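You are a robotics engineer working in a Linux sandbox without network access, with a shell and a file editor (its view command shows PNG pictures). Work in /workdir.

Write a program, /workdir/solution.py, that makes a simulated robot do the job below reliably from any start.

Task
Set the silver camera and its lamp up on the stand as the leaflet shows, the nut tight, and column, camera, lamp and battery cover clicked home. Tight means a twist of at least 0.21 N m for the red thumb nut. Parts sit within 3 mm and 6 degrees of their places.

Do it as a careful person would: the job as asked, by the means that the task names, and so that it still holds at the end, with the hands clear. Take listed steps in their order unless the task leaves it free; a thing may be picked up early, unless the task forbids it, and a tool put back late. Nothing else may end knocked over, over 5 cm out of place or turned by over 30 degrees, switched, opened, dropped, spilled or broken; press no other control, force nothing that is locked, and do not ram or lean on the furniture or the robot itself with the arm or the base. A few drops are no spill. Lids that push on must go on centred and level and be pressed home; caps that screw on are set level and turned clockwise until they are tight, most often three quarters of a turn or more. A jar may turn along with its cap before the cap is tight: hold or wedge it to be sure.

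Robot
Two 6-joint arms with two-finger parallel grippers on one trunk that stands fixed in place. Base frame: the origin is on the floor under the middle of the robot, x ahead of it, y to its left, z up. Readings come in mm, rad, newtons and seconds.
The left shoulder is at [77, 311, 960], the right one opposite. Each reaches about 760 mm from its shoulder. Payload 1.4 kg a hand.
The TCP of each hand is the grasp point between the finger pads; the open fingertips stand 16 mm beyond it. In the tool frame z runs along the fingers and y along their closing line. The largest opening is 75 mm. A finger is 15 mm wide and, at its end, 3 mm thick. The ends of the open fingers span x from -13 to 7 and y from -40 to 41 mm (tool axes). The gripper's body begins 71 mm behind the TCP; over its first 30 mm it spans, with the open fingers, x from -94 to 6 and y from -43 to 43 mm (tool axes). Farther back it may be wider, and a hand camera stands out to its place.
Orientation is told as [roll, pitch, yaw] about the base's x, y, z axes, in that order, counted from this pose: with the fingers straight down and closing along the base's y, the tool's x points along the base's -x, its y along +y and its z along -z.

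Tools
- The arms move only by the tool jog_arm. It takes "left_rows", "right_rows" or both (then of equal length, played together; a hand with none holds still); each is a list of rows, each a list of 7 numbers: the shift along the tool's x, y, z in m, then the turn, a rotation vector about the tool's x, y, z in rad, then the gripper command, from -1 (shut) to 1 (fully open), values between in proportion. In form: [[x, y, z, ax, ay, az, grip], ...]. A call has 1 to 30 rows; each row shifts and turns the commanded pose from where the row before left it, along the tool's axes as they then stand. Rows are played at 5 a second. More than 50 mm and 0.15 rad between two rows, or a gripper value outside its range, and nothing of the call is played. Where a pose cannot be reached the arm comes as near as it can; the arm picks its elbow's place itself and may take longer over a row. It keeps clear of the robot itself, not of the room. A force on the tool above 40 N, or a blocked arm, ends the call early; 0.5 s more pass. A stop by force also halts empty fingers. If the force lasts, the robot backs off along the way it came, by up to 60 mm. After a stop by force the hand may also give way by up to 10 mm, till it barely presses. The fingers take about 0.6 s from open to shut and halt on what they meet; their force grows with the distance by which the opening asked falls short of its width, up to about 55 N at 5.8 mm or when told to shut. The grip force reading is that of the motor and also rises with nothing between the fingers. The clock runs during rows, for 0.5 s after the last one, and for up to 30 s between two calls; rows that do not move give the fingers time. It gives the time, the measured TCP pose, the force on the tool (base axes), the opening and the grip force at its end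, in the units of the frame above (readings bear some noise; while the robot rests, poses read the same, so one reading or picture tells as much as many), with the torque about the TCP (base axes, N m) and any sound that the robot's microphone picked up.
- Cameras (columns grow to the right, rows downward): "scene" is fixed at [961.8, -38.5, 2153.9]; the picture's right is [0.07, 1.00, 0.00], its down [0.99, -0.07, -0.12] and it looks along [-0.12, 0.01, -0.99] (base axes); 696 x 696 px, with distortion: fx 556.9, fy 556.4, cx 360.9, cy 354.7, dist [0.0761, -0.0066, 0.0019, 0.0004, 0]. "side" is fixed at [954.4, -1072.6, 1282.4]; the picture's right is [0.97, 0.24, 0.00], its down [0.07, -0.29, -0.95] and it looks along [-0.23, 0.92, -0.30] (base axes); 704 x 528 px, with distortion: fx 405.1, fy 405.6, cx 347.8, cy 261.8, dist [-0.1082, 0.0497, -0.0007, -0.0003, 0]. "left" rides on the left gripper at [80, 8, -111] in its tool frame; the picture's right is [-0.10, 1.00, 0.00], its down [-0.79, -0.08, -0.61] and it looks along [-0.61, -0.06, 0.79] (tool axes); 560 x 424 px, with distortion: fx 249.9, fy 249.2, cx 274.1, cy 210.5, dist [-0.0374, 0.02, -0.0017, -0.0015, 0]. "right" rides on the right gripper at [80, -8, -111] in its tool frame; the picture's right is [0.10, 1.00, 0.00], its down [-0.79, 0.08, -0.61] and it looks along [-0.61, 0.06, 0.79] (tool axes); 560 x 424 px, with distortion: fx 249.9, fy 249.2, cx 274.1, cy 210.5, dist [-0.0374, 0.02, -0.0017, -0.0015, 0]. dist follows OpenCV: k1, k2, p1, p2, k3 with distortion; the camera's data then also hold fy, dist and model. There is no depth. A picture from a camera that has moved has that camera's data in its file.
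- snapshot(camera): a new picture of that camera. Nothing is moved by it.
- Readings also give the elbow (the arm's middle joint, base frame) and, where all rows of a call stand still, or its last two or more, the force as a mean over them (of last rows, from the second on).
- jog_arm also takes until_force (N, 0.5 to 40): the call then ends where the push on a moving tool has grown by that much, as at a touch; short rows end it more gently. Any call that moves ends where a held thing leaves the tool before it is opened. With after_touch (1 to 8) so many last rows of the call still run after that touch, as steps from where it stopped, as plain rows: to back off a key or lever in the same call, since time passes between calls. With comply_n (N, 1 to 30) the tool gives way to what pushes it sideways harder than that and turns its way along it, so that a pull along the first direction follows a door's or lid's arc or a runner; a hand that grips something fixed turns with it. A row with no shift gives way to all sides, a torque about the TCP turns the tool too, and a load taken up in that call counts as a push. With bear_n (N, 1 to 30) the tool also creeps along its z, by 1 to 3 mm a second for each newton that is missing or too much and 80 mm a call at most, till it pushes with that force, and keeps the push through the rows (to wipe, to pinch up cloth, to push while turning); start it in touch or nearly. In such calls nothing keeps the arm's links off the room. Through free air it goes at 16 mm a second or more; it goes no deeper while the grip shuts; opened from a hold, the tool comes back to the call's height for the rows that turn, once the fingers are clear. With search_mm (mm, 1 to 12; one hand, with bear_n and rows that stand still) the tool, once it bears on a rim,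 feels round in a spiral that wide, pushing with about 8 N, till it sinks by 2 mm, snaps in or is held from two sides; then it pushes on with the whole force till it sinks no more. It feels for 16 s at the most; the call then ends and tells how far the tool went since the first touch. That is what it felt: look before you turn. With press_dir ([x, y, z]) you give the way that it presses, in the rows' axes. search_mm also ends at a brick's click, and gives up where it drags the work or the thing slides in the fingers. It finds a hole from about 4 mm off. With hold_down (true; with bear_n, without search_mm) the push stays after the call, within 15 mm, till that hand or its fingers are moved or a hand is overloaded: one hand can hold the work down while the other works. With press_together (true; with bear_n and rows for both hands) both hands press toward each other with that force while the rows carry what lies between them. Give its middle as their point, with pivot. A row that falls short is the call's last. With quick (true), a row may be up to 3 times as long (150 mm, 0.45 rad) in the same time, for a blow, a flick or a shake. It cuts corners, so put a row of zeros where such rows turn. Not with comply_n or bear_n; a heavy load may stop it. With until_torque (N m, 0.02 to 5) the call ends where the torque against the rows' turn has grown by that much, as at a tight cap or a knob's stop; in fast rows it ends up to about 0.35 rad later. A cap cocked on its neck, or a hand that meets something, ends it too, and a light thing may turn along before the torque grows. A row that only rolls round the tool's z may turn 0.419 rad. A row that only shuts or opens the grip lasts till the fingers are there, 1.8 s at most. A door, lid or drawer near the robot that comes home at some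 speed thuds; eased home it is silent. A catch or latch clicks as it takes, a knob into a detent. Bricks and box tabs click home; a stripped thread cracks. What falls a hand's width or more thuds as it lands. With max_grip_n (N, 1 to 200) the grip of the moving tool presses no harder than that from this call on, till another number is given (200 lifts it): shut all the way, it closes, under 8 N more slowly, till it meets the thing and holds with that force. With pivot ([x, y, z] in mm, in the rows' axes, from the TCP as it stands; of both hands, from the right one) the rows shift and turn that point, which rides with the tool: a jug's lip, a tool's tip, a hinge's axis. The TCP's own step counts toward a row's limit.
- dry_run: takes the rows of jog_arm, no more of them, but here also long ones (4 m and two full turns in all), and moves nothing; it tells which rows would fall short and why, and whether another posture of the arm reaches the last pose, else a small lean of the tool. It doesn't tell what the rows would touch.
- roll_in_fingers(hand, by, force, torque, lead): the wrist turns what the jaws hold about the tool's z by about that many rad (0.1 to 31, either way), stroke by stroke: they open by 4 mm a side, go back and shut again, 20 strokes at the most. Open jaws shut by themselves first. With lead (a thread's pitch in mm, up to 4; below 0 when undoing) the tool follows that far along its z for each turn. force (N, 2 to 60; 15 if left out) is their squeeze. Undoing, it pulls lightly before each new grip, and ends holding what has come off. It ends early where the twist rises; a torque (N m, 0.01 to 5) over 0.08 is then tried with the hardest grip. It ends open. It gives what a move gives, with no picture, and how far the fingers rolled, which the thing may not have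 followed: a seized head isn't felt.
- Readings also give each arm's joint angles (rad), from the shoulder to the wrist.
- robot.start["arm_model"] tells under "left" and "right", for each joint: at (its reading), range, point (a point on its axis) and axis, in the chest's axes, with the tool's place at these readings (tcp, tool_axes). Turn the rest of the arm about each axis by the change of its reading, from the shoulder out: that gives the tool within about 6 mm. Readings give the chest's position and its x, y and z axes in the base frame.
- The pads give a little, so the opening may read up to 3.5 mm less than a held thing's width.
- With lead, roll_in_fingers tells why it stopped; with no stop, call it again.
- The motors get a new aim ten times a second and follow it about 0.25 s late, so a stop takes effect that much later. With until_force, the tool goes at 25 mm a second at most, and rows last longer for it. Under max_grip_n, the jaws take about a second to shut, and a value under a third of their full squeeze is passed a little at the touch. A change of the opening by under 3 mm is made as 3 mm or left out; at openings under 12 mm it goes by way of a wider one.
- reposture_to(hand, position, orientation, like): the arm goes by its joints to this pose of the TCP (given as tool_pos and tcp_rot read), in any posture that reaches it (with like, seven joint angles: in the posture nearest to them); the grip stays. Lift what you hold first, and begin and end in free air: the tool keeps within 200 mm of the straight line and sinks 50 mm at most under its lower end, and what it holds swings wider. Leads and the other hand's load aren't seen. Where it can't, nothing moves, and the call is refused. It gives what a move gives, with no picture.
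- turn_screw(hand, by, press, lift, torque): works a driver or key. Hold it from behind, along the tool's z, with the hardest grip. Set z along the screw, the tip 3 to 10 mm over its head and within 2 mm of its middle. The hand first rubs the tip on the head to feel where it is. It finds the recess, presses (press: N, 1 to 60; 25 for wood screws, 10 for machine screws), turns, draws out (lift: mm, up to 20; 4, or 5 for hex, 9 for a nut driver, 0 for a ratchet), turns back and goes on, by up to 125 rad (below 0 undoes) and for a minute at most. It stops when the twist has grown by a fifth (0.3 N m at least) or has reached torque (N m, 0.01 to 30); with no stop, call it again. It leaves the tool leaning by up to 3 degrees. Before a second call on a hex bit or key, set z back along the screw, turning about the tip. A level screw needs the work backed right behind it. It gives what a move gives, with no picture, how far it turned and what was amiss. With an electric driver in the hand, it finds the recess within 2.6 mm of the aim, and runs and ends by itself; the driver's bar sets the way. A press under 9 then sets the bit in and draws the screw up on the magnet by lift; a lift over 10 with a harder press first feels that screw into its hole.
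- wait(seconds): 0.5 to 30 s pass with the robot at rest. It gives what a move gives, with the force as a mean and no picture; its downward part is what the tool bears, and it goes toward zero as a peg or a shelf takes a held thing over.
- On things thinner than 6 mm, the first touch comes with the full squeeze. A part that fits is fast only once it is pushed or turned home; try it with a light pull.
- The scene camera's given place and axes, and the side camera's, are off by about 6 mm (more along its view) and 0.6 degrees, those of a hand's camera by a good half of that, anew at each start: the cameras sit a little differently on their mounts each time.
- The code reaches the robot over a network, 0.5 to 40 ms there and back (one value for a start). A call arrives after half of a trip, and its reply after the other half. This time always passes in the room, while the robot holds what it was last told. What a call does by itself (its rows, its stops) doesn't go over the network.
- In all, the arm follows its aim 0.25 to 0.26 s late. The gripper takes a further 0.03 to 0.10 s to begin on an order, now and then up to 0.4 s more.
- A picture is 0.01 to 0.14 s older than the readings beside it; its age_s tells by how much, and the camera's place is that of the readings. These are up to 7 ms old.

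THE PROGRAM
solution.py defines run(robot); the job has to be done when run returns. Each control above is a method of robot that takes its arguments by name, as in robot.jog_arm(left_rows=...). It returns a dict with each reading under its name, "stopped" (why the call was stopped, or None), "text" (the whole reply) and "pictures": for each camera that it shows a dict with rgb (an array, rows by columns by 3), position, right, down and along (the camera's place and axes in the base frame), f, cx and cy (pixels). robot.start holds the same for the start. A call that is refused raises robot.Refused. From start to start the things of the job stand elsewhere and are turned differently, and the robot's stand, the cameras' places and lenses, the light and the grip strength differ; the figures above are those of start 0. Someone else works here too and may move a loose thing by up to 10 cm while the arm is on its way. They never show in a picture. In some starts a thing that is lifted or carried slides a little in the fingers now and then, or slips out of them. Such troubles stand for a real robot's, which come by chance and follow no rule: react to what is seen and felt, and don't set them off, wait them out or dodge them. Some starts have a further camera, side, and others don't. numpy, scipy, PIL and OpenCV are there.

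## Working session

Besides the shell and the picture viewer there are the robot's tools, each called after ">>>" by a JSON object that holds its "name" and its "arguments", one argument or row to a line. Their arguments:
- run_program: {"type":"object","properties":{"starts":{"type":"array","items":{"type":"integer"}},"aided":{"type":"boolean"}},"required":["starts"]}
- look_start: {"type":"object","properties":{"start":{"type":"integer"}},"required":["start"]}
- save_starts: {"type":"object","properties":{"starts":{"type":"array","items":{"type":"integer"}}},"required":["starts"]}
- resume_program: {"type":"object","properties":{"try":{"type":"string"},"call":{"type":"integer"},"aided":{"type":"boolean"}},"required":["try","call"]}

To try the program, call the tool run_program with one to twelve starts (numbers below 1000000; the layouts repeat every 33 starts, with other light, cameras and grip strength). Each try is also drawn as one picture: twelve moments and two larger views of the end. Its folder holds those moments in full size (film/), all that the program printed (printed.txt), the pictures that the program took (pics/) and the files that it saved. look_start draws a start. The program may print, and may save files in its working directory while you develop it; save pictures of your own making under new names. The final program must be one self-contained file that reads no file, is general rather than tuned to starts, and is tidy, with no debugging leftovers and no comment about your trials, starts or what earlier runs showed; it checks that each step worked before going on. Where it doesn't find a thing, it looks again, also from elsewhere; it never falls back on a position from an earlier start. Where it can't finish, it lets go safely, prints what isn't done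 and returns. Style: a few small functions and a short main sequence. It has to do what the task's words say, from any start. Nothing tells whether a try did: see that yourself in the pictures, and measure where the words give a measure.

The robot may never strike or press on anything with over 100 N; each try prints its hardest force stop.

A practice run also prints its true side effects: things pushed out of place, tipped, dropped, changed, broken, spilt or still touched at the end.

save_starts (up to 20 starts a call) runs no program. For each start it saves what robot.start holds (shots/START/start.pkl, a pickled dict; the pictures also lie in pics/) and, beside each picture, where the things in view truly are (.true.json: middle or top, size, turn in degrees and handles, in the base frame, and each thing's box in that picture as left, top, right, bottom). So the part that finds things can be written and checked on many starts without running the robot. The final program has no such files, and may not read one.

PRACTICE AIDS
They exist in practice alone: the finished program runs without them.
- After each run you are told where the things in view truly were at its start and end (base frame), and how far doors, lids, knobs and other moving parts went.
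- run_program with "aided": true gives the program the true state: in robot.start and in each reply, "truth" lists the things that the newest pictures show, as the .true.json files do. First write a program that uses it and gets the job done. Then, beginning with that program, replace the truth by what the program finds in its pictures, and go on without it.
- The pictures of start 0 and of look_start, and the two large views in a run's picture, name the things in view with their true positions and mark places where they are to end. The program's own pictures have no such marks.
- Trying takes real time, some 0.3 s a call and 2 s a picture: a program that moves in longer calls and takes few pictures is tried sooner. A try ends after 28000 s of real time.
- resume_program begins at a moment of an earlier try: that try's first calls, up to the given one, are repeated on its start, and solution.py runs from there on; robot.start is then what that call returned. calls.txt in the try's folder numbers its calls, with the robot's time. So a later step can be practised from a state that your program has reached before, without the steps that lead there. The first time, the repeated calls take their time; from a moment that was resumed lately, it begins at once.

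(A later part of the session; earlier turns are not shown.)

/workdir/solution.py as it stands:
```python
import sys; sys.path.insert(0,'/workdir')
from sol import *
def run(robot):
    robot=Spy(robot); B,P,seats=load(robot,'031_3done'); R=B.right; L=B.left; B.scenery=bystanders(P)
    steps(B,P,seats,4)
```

View /workdir/v/a.png

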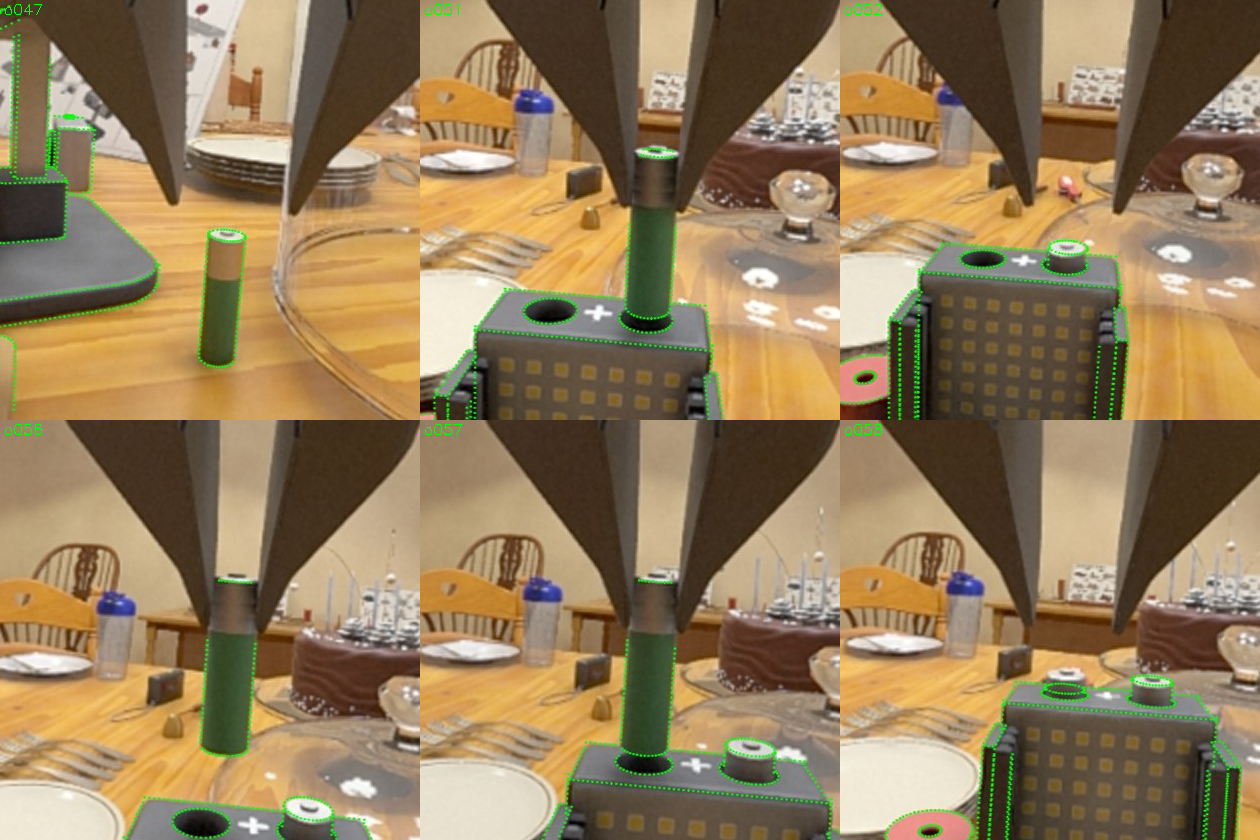

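```bash
cd /workdir && wc -l src/*.py sol.py && cat src/a_geom.py src/b_hand.py src/d_parts.py
```

```text
  182 src/a_geom.py
   39 src/b_hand.py
  183 src/c_vision.py
   83 src/d_parts.py
   88 src/e_chain.py
   73 src/f_belief.py
  162 src/g_arm.py
   76 src/h_world.py
  137 src/i_space.py
   84 src/j_grasp.py
  106 src/k_moves.py
  116 src/l_route.py
  175 src/m_fit.py
  105 sol.py
 1609 total
import collections
import functools
import itertools

import cv2
import numpy as np
from scipy.spatial import ConvexHull
from scipy.spatial.distance import cdist
from scipy.spatial.transform import Rotation

DEG = np.pi / 180
X, Y, Z = np.eye(3)


# ---------------------------------------------------------------- poses (4 x 4, mm)

def pose(p=(0, 0, 0), R=None):
    T = np.eye(4)
    T[:3, 3] = p
    if R is not None:
        T[:3, :3] = R
    return T


def shift(x=0, y=0, z=0):
    return pose((x, y, z))


def rotation(vector):
    return cv2.Rodrigues(np.asarray(vector, float))[0]


def rotvec(R):
    return Rotation.from_matrix(R[:3, :3]).as_rotvec()


def turn(axis, degrees):
    return pose(R=rotation(np.asarray(axis) * degrees * DEG))


def inv(T):
    return pose(-T[:3, :3].T @ T[:3, 3], T[:3, :3].T)


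def apply(T, points):
    return np.asarray(points) @ T[:3, :3].T + T[:3, 3]


def expand(twist):
    return pose(twist[:3], rotation(twist[3:]))


def twist_of(T):
    return np.r_[T[:3, 3], rotvec(T)]


def skew(v):
    return np.array([[0, -v[2], v[1]], [v[2], 0, -v[0]], [-v[1], v[0], 0]])


def adjoint(T):
    R = T[:3, :3]
    return np.block([[R, skew(T[:3, 3]) @ R], [np.zeros((3, 3)), R]])


def unit(v):
    v = np.asarray(v, float)
    return v / (np.linalg.norm(v, axis=-1, keepdims=True) + 1e-12)


def blend(A, B, s):
    return pose(A[:3, 3] + s * (B[:3, 3] - A[:3, 3]), A[:3, :3] @ rotation(s * rotvec(inv(A) @ B)))


def heading(v):
    return np.degrees(np.arctan2(v[1], v[0]))


def angle(a, b):
    return np.degrees(np.arccos(np.clip(unit(a) @ unit(b), -1, 1)))


def spread(*sigmas):
    """Covariance of a twist from three lengths (mm) and three angles (degrees)."""
    return np.diag((np.array(sigmas, float) * [1, 1, 1, DEG, DEG, DEG]) ** 2)


# ---------------------------------------------------------------- shapes

def rect(w, d, radius=0, x=0, y=0):
    """Counter-clockwise outline of a rectangle, its corners rounded by radius."""
    arc = np.linspace(0, 90, 5) if radius else [0]
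    return np.array([(x + sx * (w / 2 - radius) + radius * np.cos((90 * k + a) * DEG),
                      y + sy * (d / 2 - radius) + radius * np.sin((90 * k + a) * DEG))
                     for k, (sx, sy) in enumerate([(1, 1), (-1, 1), (-1, -1), (1, -1)]) for a in arc])


def disc(diameter, x=0, y=0, n=20):
    a = np.arange(n) * 2 * np.pi / n
    return np.c_[x + np.cos(a) * diameter * .504, y + np.sin(a) * diameter * .504]


class Shape:
    """Convex solids, which hide and collide, and the edges that a camera can see on them."""

    def __init__(self):
        self.solids, self.rows, self.patches = [], [], []

    def edge(self, at, a, b, n1, n2, smooth=0, bevel=0, shade=0, weight=1):
        """n1 and n2 are the normals of the faces that meet; shade is +1 where the left side is the brighter."""
        R = at[:3, :3]
        self.rows.append(np.r_[apply(at, a), apply(at, b), R @ n1, R @ n2, smooth, bevel, shade, weight])

    def solid(self, corners):
        corners = np.asarray(corners, float)
        planes = ConvexHull(corners).equations
        planes = planes[np.unique(planes.round(4), axis=0, return_index=True)[1]]
        self.solids.append((planes, corners))

    def prism(self, outline, z0, z1, at=np.eye(4), bevel=0, top=1, bottom=1, sides=1):
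        """top, bottom and sides weigh those edges; 0 leaves them out."""
        n = len(outline)
        low, high = np.c_[outline, [z0] * n], np.c_[outline, [z1] * n]
        normals = unit(np.cross(np.roll(low, -1, 0) - low, Z))
        for i in range(n):
            j = (i + 1) % n
            self.edge(at, high[i], high[j], normals[i], Z, 0, bevel, 0, top)
            self.edge(at, low[i], low[j], normals[i], -Z, 0, bevel, 0, bottom)
            smooth = normals[i] @ normals[j] > .8
            self.edge(at, low[j], high[j], normals[i], normals[j], smooth, 0 if smooth else bevel, 0, sides)
        self.solid(apply(at, np.r_[low, high]))

    def mark(self, outline, z, at=np.eye(4), shade=-1, weight=1.5):
        """A darker (-1) or brighter (+1) figure on a face that looks along +z."""
        points = np.c_[outline, [z] * len(outline)]
        for a, b in zip(points, np.roll(points, -1, 0)):
            self.edge(at, a, b, Z, Z, 0, 0, shade, weight)

    def add(self, other, at):
        for r in other.rows:
            self.edge(at, r[:3], r[3:6], r[6:9], r[9:12], *r[12:])
        for planes, corners in other.solids:
            self.solids.append((planes @ inv(at), apply(at, corners)))
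        return self

    def done(self):
        rows = np.array([r for r in self.rows if r[-1] > 0]).reshape(-1, 16)
        self.a, self.b, self.n1, self.n2 = np.split(rows[:, :12], 4, 1)
        self.smooth, self.bevel, self.shade, self.weight = rows[:, 12:].T
        self.corners = np.concatenate([c for _, c in self.solids])
        self.middle = (self.corners.min(0) + self.corners.max(0)) / 2
        self.radius = np.linalg.norm(self.corners - self.middle, axis=1).max()
        return self

    def hides(self, eye, points, grow):
        """Which points lie behind the shape (grown by so many mm), seen from the eye."""
        hidden = np.zeros(len(points), bool)
        rays = points - eye
        along = np.clip(rays @ (self.middle - eye) / (rays * rays).sum(1), 0, 1)
        near = np.linalg.norm(eye + along[:, None] * rays - self.middle, axis=1) < self.radius + 2 * abs(grow)
        if near.any():
            for planes, _ in self.solids:
                rate = rays[near] @ planes[:, :3].T
                rate[abs(rate) < 1e-9] = 1e-9
                t = (grow - planes[:, :3] @ eye - planes[:, 3]) / rate
                enter = np.where(rate < 0, t, 0).max(1)
                hidden[near] |= enter < np.where(rate > 0, t, 1).min(1).clip(max=1)
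        return hidden

    def gap(self, points):
        """A lower bound of each point's distance from the shape; negative inside."""
        return np.min([(p[:, :3] @ points.T + p[:, 3:]).max(0) for p, _ in self.solids], 0)

    def edge_points(self, index, fraction, eye):
        """Points on edges as the eye sees them: a rounded edge lies a little inside the sharp one."""
        a, b, n1, n2 = self.a[index], self.b[index], self.n1[index], self.n2[index]
        points = a + fraction[:, None] * (b - a)
        ray = eye - points
        both = ((n1 * ray).sum(1) > 0) & ((n2 * ray).sum(1) > 0)
        rim = unit(np.cross(b - a, ray))
        rim *= np.sign((rim * (n1 + n2)).sum(1))[:, None]
        return points + self.bevel[index, None] * (np.where(both[:, None], unit(n1 + n2), rim) - n1 - n2), ~both
def box_corners(x0, x1, y0, y1, z0, z1):
    return np.array(list(itertools.product((x0, x1), (y0, y1), (z0, z1))), float)


def finger_shape(side):
    """One finger in the tool frame, its pad in the plane y = 0."""
    shape, mirror = Shape(), np.array([1, side, 1.])
    sections = [(16.5, 2, -6), (11, 3, -9.4), (-12.7, 7.3, -26), (-35, 16.5, -41), (-49, 22.5, -60), (-58, 23.5, -90)]
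    rings = [box_corners(back, 6.6, 0, thick, z, z) * mirror for z, thick, back in sections]
    for a, b in zip(rings, rings[1:]):
        shape.solid(np.r_[a, b])
    shape.solid(box_corners(-94, 6.6, 0, 24, -70, -56) * mirror)
    shape.solid(box_corners(*((-94, -60) if side > 0 else (-30, 6.6)), -38, 0, -70, -59) * mirror)
    outer = [(6.6, 0, 16.5), (6.6, 2, 16.5), (6.6, 7.3, -12.7)] + (
        [(6.6, 22.3, -48.5), (6.6, 23.9, -58)] if side > 0 else [(6.6, 22.9, -50.3), (6.6, 23, -64)])
    inner = [(3.6, 0, 16.5), (-9.4, 0, 11), (-25.5, 0, -12), (-40.6, 0, -35)]
    for line in (np.array(outer) * mirror, np.array(inner) * mirror):
        for a, b in zip(line, line[1:]):
            shape.edge(np.eye(4), a, b, X, X)
    return shape.done()


def palm_shape():
    shape = Shape()
    shape.solid(box_corners(-94, 4, -43, 43, -95, -70))
    shape.solid(box_corners(-76, -12, -32, 32, -205, -95))
    return shape.done()


FINGERS = {side: finger_shape(side) for side in (1, -1)}
PALM = palm_shape()
MOUNT = {'left': pose([80.3, 8, -110.8], rotation([-.4955, -.5475, 1.601])),
         'right': pose([80.3, -8.3, -111.3], rotation([-.5323, -.4838, 1.4147]))}
MOUNT_SPREAD = spread(2.5, 2.5, 4, .25, .25, .25)


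def gripper(T, opening):
    """The pieces of a hand whose tool frame is T."""
    return [(FINGERS[side], T @ shift(y=side * opening / 2)) for side in (1, -1)] + [(PALM, T)]
# ---------------------------------------------------------------- the parts (origin bottom centre, z up, front -y)

TABLE = 760
FRONT, BACK, UNDER = turn(X, 90), turn(X, -90) @ turn(Z, 180), turn(X, 180)


def foot_shape(s):
    s.prism(rect(180, 110, 29.4), 0, 13, bevel=3.8, bottom=.4)
    s.prism(rect(44, 35.7, 4.6), 13, 45, bottom=.5)
    s.mark(rect(22.6, 16.6), 45)


def column_shape(s):
    s.prism(rect(22, 16), 0, 110.2)
    s.prism(rect(16.1, 11.2), 110.2, 117, bevel=.5)
    s.prism(disc(5.6), 117, 130)


def bracket_shape(s):
    s.prism(rect(200, 36, 6), 0, 9.1, bevel=1.6)
    s.mark(rect(16.6, 11.6), 9.1)
    for x in (-68, 60):
        s.prism(rect(16, 10, 0, x), 9.1, 15.6, top=.5, bottom=.5, sides=.5)
        s.mark(rect(13.2, 7.2, 0, x), 17, shade=1)


def nut_shape(s):
    s.prism(disc(29.8), 0, 17.3)
    s.mark(disc(7.5), 17.3)


def lamp_shape(s):
    s.prism(rect(69.8, 29, 0, 0, .4), 0, 70, bevel=3.9)
    for side in (-1, 1):
        s.mark(disc(16.6, 15 * side), 70)
        s.prism(rect(3.5, 20.5, 0, 34.7 * side, -22.9), 0, 62)
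        s.prism(rect(5, 2.5, 0, 30.5 * side, -31.9), 4.3, 60, top=0, bottom=0, sides=.3)
    s.prism(rect(66, 19, 0, 0, -23.6), 0, 4.3, sides=0, top=.3)
    s.mark(rect(16.8, 10.9), 0, UNDER)


def camera_shape(s):
    s.prism(rect(96.5, 31.4), 0, 57.7, bevel=5.8)
    s.mark(rect(62.4, 44, 0, -10.1, 28.8), 15.3, BACK)
    s.prism(disc(43.9, 11.7, 27.3), 15.7, 19.8, FRONT)
    s.prism(disc(32.7, 11.7, 27.3), 19.8, 28.7, FRONT)
    s.mark(rect(17.2, 10.8), 0, UNDER)
    s.mark(rect(15.7, 32.4, 0, -35.7, 23.3), 16.2, FRONT)
    s.prism(disc(10.2, -33), 57.7, 60, top=.5, bottom=.5)


def cover_shape(s):
    s.prism(rect(58.3, 26.2, 3.5), 0, 13.6, bevel=2.5)


def battery_shape(s):
    s.prism(disc(13.8), 0, 48.3)


def filter_shape(s, top=83):
    s.prism(rect(64, 3), 0, 63.4)
    s.prism(rect(21.1, 3), 63.4, top, bottom=0)


def diffuser_shape(s):
    filter_shape(s, 100)


def holder_shape(s):
    s.prism(rect(190, 140, 8), 0, 22, bevel=1.3, bottom=.5)
    for x in (0, 55):
        s.mark(disc(16.3, x, 45), 22)


def make(build):
    shape = Shape()
    build(shape)
    return shape.done()


SHAPES = {build.__name__[:-6]: make(build) for build in (
    foot_shape, column_shape, bracket_shape, nut_shape, lamp_shape, camera_shape, cover_shape, battery_shape,
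    filter_shape, diffuser_shape, holder_shape)}
```

```bash
cd /workdir && cat src/c_vision.py src/h_world.py
```

```text
# ---------------------------------------------------------------- pictures and edge fitting

class Picture:
    """A picture with the lens distortion taken out, and the edge evidence in it."""

    def __init__(self, data):
        self.K = np.array([[data['f'], 0, data['cx']], [0, data.get('fy', data['f']), data['cy']], [0, 0, 1]])
        self.size = np.array(data['rgb'].shape[1::-1])
        maps = cv2.initUndistortRectifyMap(self.K, np.array(data.get('dist', np.zeros(5)), float), None, self.K,
                                           tuple(map(int, self.size)), cv2.CV_32FC1)
        self.rgb = cv2.remap(data['rgb'].astype(np.float32), *maps, cv2.INTER_CUBIC,
                             borderMode=cv2.BORDER_REPLICATE).clip(0, 255)
        self.valid = (np.minimum(*maps) > 2) & (maps[0] < self.size[0] - 3) & (maps[1] < self.size[1] - 3)
        self.told = pose(data['position'], Rotation.from_matrix(np.c_[data['right'], data['down'], data['along']]).as_matrix())
        soft = cv2.GaussianBlur(self.rgb ** GAMMA, (0, 0), .7)
        self.gx, self.gy = (cv2.Scharr(soft, -1, *d) / 32 for d in ((1, 0), (0, 1)))
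        around = cv2.GaussianBlur(soft.mean(2), (0, 0), 2.5) ** (1 / GAMMA) + 1
        self.level = (around * .03 + 1.5) * GAMMA * around ** (GAMMA - 1)
        self.maps = {}

    def project(self, points):
        return points[..., :2] / points[..., 2:].clip(min=1) * self.K.diagonal()[:2] + self.K[:2, 2]

    def ray(self, pixels):
        return np.c_[(np.atleast_2d(pixels) - self.K[:2, 2]) / self.K.diagonal()[:2], np.ones(len(np.atleast_2d(pixels)))]

    def inside(self, pixels):
        ok = ((pixels > 3) & (pixels < self.size - 4)).all(-1)
        u, v = np.where(ok[..., None], pixels, 0).astype(int).T
        return ok & self.valid[v, u].T

    @staticmethod
    def read(image, pixels):
        pixels = pixels.astype(np.float32)
        return cv2.remap(image, pixels[..., 0], pixels[..., 1], cv2.INTER_LINEAR, borderMode=cv2.BORDER_REPLICATE)

    def evidence(self, blur):
        """Edge evidence from 0 to 1 in 24 layers: 8 directions of any shade, then 16 that tell dark from bright."""
        if 0 not in self.maps:
            xx, xy, yy = (cv2.GaussianBlur((a * b).mean(2), (0, 0), .7)
                          for a, b in ((self.gx, self.gx), (self.gx, self.gy), (self.gy, self.gy)))
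            strength = np.sqrt(np.hypot(xx - yy, 2 * xy))
            direction = np.arctan2(2 * xy, xx - yy) / 2
            crest = (strength / (cv2.dilate(strength, np.ones((3, 3))) + 1e-3)) ** 2
            strength = crest * strength ** 2 / (strength ** 2 + self.level ** 2) * self.valid
            gx, gy = self.gx.mean(2), self.gy.mean(2)
            layers = [strength * np.cos(direction - k * np.pi / 8) ** 8 for k in range(8)]
            layers += [layers[k % 8] * (gx * np.cos(k * np.pi / 8) + gy * np.sin(k * np.pi / 8) > 0) for k in range(16)]
            self.maps[0] = np.array(layers, np.float32)
        if blur not in self.maps:
            self.maps[blur] = np.array([cv2.GaussianBlur(m, (0, 0), blur) for m in self.maps[0]]) * np.sqrt(1 + blur ** 2 / 1.2)
        return self.maps[blur]


class Outline:
    """Sample points on the visible edges of a shape at pose T (camera frame); others are (shape, pose, margin)."""

    def __init__(self, picture, shape, T, others=(), step=2.5):
        eye = inv(T)[:3, 3]
        rays = unit(eye - (shape.a + shape.b) / 2)
        f1, f2 = (shape.n1 * rays).sum(1), (shape.n2 * rays).sum(1)
        seen = np.where(shape.smooth > 0, f1 * f2 < 0, np.maximum(f1, f2) > .08)
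        a, b = apply(T, shape.a), apply(T, shape.b)
        length = np.linalg.norm(picture.project(b) - picture.project(a), axis=1).clip(max=800) / step
        counts = np.ceil(length).astype(int) * (seen & (np.minimum(a[:, 2], b[:, 2]) > 15) & (length > .2))
        index = np.repeat(np.arange(len(counts)), counts)
        fraction = (np.arange(len(index)) - np.repeat(np.cumsum(counts) - counts, counts) + .5) / counts[index]
        points, rim = shape.edge_points(index, fraction, eye)
        keep = picture.inside(picture.project(apply(T, points)))
        keep[keep] = ~shape.hides(eye, points[keep] + unit(eye - points[keep]) * (.3 + 2 * shape.bevel[index[keep], None]), -.2)
        for other, place, margin in others:
            keep[keep] = ~other.hides(inv(place)[:3, 3], apply(inv(place) @ T, points[keep]), margin)
        self.index, self.fraction, self.points = index[keep], fraction[keep], points[keep]
        index = self.index
        self.shade = shape.shade[index]
        self.weight = (shape.weight * length / counts.clip(min=1))[index] * np.where(rim[keep] | (self.shade != 0), 1, .6)
        seen_at = apply(T, self.points)
        self.pixels = picture.project(seen_at)
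        self.tangent = unit(picture.project(b[index]) - picture.project(a[index]))
        self.normal = self.tangent[:, ::-1] * [1, -1]
        lens = np.zeros((len(index), 2, 3))
        lens[:, 0, 0] = lens[:, 1, 1] = 1
        lens[:, :, 2] = -seen_at[:, :2] / seen_at[:, 2:]
        lens = (lens * picture.K[0, 0] / seen_at[:, 2, None, None]) @ T[:3, :3]
        self.flow = np.concatenate([lens, np.cross(self.points[:, None], lens)], 2)
        self.J = np.einsum('ni,nij->nj', self.normal, self.flow)

    def __len__(self):
        return len(self.index)

    def scores(self, picture, pixels, blur, some=slice(None)):
        """Mean edge evidence under the samples, for each set of pixel places."""
        normal = self.normal[some] * np.where(self.shade[some] < 0, -1, 1)[:, None]
        direction = np.round(np.arctan2(normal[:, 1], normal[:, 0]) * 8 / np.pi).astype(int)
        layer = np.where(self.shade[some] == 0, direction % 8, 8 + direction % 16)
        u = (pixels[..., 0] + .5).clip(0, picture.size[0] - 1).astype(int)
        v = (pixels[..., 1] + .5).clip(0, picture.size[1] - 1).astype(int)
        return picture.evidence(blur)[layer, v, u] @ self.weight[some] / self.weight[some].sum()

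    def offsets(self, picture, reach):
        """For each sample, how far along its normal the likeliest edge lies, and how clear that edge is."""
        steps = np.arange(-2 * reach - 1, 2 * reach + 1.1, .5)
        line = self.pixels[:, None] + steps[None, :, None] * self.normal[:, None]
        gx, gy = (sum(picture.read(g, line + s * self.tangent[:, None]) for s in (-1.3, 0, 1.3)) / 3
                  for g in (picture.gx, picture.gy))
        across = gx * self.normal[:, None, :1] + gy * self.normal[:, None, 1:]
        along = gx * self.tangent[:, None, :1] + gy * self.tangent[:, None, 1:]
        size = np.sqrt((across ** 2).mean(2))
        clear = (size ** 2 - 3 * (along ** 2).mean(2)).clip(min=0) * (across.mean(2) * self.shade[:, None] >= 0)
        clear = clear / (clear + picture.read(picture.level, self.pixels[None]).T ** 2)
        left, mid, right = size[:, :-2], size[:, 1:-1], size[:, 2:]
        place = steps[1:-1] + .25 * (right - left) / (2 * mid - left - right).clip(min=1e-6)
        merit = ((mid >= left) & (mid > right)) * clear[:, 1:-1] * mid ** .3 * np.exp(-.5 * (steps[1:-1] / reach) ** 2)
        rows, best = np.arange(len(self)), merit.argmax(1)
        found = merit[rows, best] > 0
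        return np.where(found, place[rows, best], 0), clear[rows, best + 1] * found


def search(picture, shape, T, cov, others, keep=3):
    """The few poses within the spread cov about T that the edge evidence favours most."""
    line = Outline(picture, shape, T, others)
    if len(line) < 8:
        return []
    some = slice(None, None, len(line) // 150 + 1)
    flow, rng = line.flow[some], np.random.default_rng(0)
    metric = np.einsum('nij,nik->jk', flow, flow) / len(flow)
    root = np.linalg.cholesky(cov + spread(*[.01] * 6))
    sizes, axes = np.linalg.eigh(root.T @ metric @ root)
    sizes, axes = np.sqrt(sizes.clip(min=1e-9)), root @ axes
    if sizes.max() < .8:
        return [T]
    blur = 1 if sizes.max() < 3 else 2 if sizes.max() < 10 else 3
    count = int(np.clip(np.prod(np.maximum(1, 3 * sizes / blur)) * 6, 300, 12000))
    draws = rng.normal(size=(count, 6)) * 1.2 * (sizes > .4 * blur)
    for blur, width in ((blur, blur), (min(blur, 2), .6 * blur), (1, .6), (1, 0)):
        twists = (draws @ axes.T).astype(np.float32)
        pixels = line.pixels[some].astype(np.float32) + (twists @ flow.reshape(-1, 6).T.astype(np.float32)).reshape(len(draws), -1, 2)
        merit = line.scores(picture, pixels, blur, some) - .004 * (draws ** 2).sum(1)
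        best = []
        for i in np.argsort(-merit)[:400]:
            if len(best) < (12 if width else keep) and all(np.linalg.norm((draws[i] - b) * sizes) > 1.5 * blur for b in best):
                best.append(draws[i])
        draws = np.repeat(best, 80, 0)
        draws += rng.normal(size=draws.shape) * np.minimum(width / sizes, .7) * (np.arange(len(draws)) % 80 > 0)[:, None]
    return [T @ expand(axes @ b) for b in best]


class Fit:
    """A shape's pose (camera frame) drawn onto the edges of a picture, from a start near it and a prior."""

    def __init__(self, picture, shape, T, prior, cov, others):
        stiffness = np.linalg.inv(cov + spread(*[.01] * 6))
        self.quality = self.merit = self.amount = 0
        self.T, self.info = T, np.zeros((6, 6))
        for reach in (2, 1.5, 1, 1):
            line = Outline(picture, shape, self.T, others)
            if len(line) < 8:
                return
            offset, clear = line.offsets(picture, reach)
            off_prior, step = twist_of(inv(prior) @ self.T), np.zeros(6)
            for _ in range(4):
                agree = 1 / (1 + ((offset - line.J @ step) / (.5 * reach)) ** 2) ** 2
                weight = line.weight * clear * agree / PIXEL_NOISE ** 2
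                self.info = line.J.T @ (weight[:, None] * line.J)
                pull = line.J.T @ (weight * offset)
                step = np.linalg.solve(self.info + stiffness, pull - stiffness @ off_prior)
            self.T = self.T @ expand(step)
        self.pull = pull - self.info @ step
        self.line, self.offset, self.trust = line, offset - line.J @ step, weight
        self.amount = line.weight.sum()
        self.quality = (line.weight * clear * np.exp(-.5 * (self.offset / .8) ** 2)).sum() / self.amount
        off_prior = twist_of(inv(prior) @ self.T)
        self.surprise = np.sqrt(off_prior @ stiffness @ off_prior)
        self.merit = self.quality - .004 * self.surprise ** 2


PIXEL_NOISE = .9
GAMMA = 2


def locate(picture, shape, prior, cov, others=()):
    fits = [Fit(picture, shape, T, prior, cov, others) for T in search(picture, shape, prior, cov, others)]
    return max(fits, key=lambda fit: fit.merit, default=None)
# ---------------------------------------------------------------- the bench as the robot knows it

ON_TABLE = spread(1, 1, .1, .05, .05, 1)
FIT_FLOOR = spread(.12, .12, .12, .1, .1, .1)


class Part(Frame):
    def __init__(self, belief, name, T, cov):
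        super().__init__(belief, None, T, cov)
        self.name, self.shape = name, SHAPES[name]


class Bench:
    def __init__(self, robot):
        self.robot, self.belief, self.parts, self.scenery = robot, Belief(), [], []
        self.arms = self.left, self.right = [Arm(robot, self.belief, side) for side in ('left', 'right')]
        self.left.other, self.right.other = self.right, self.left
        for arm in self.arms:
            self.fit_mount(arm, Picture(robot.start['pictures'][arm.side]))

    def fit_mount(self, arm, picture):
        """Find how the hand camera sits, from the outline of the fingers."""
        fingers = Shape()
        for shape, T in gripper(np.eye(4), arm.opening)[:2]:
            fingers.add(shape, T)
        fingers.done().solids = []
        prior, _, cov = self.belief.relative(arm.camera, arm)
        fit = locate(picture, fingers, prior, cov)
        if fit and fit.quality > .2:
            self.belief.measure(arm.camera, arm, fit.T, fit.info, fit.pull, FIT_FLOOR)

    def occluders(self, camera, but):
        view = inv(camera.place())
        hands = [(shape, view @ T, 1.5 if camera.rides_on(arm) else 5) for arm in self.arms
                 for shape, T in gripper(arm.place(), arm.opening)]
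        return hands + [(p.shape, view @ p.place(), -.1 if p.parent in but or any(b.parent is p for b in but) else 1)
                        for p in self.parts if p not in but]

    def snapshot(self, arm):
        return Picture(self.robot.snapshot(camera=arm.side)['pictures'][arm.side])

    def fit_part(self, picture, camera, part):
        prior, _, cov = self.belief.relative(camera, part)
        fit = locate(picture, part.shape, prior, cov + 2 * FIT_FLOOR, self.occluders(camera, [part]))
        good = bool(fit) and fit.quality > .28 and fit.amount > 15 and fit.surprise < 6
        if fit and fit.amount and (not good or fit.surprise > 2 or part.parent): log('   fit', part.name, good, 'q %.2f n %d s %.1f' % (fit.quality, fit.amount, fit.surprise), twist_of(inv(prior) @ fit.T) / [1, 1, 1, DEG, DEG, DEG])
        if good:
            self.belief.measure(camera, part, fit.T, fit.info, fit.pull, FIT_FLOOR)
        return fit if good else None

    def fit_group(self, picture, camera):
        """Find the camera's rough place from all standing parts at once."""
        standing = [p for p in self.parts if not any(p.rides_on(arm) for arm in self.arms)]
        view = inv(camera.place())
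        sizes = [len(Outline(picture, p.shape, view @ p.place(), self.occluders(camera, [p]))) for p in standing]
        if sum(sizes) < 100:
            return
        anchor, group = standing[np.argmax(sizes)], Shape()
        for p, size in zip(standing, sizes):
            if size:
                group.add(p.shape, inv(anchor.place()) @ p.place())
        prior, _, cov = self.belief.relative(camera, anchor)
        fit = locate(picture, group.done(), prior, cov, self.occluders(camera, standing))
        log('   group', anchor.name, 'q %.2f n %d s %.1f' % (fit.quality, fit.amount, fit.surprise), twist_of(inv(prior) @ fit.T) / [1, 1, 1, DEG, DEG, DEG])
        if fit.quality > .2:
            self.belief.measure(camera, anchor, fit.T, fit.info, fit.pull, spread(1.5, 1.5, 1.5, .5, .5, .5))

    def look(self, arm, group=False):
        picture = self.snapshot(arm)
        if group:
            self.fit_group(picture, arm.camera)
        view = inv(arm.camera.place())
        sizes = {p: len(Outline(picture, p.shape, view @ p.place(), self.occluders(arm.camera, [p]))) for p in self.parts}
        fits = {p: self.fit_part(picture, arm.camera, p) for p in sorted(self.parts, key=sizes.get, reverse=True) if sizes[p] > 20}
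        debug_picture(self, picture, arm.camera)
        return fits
```

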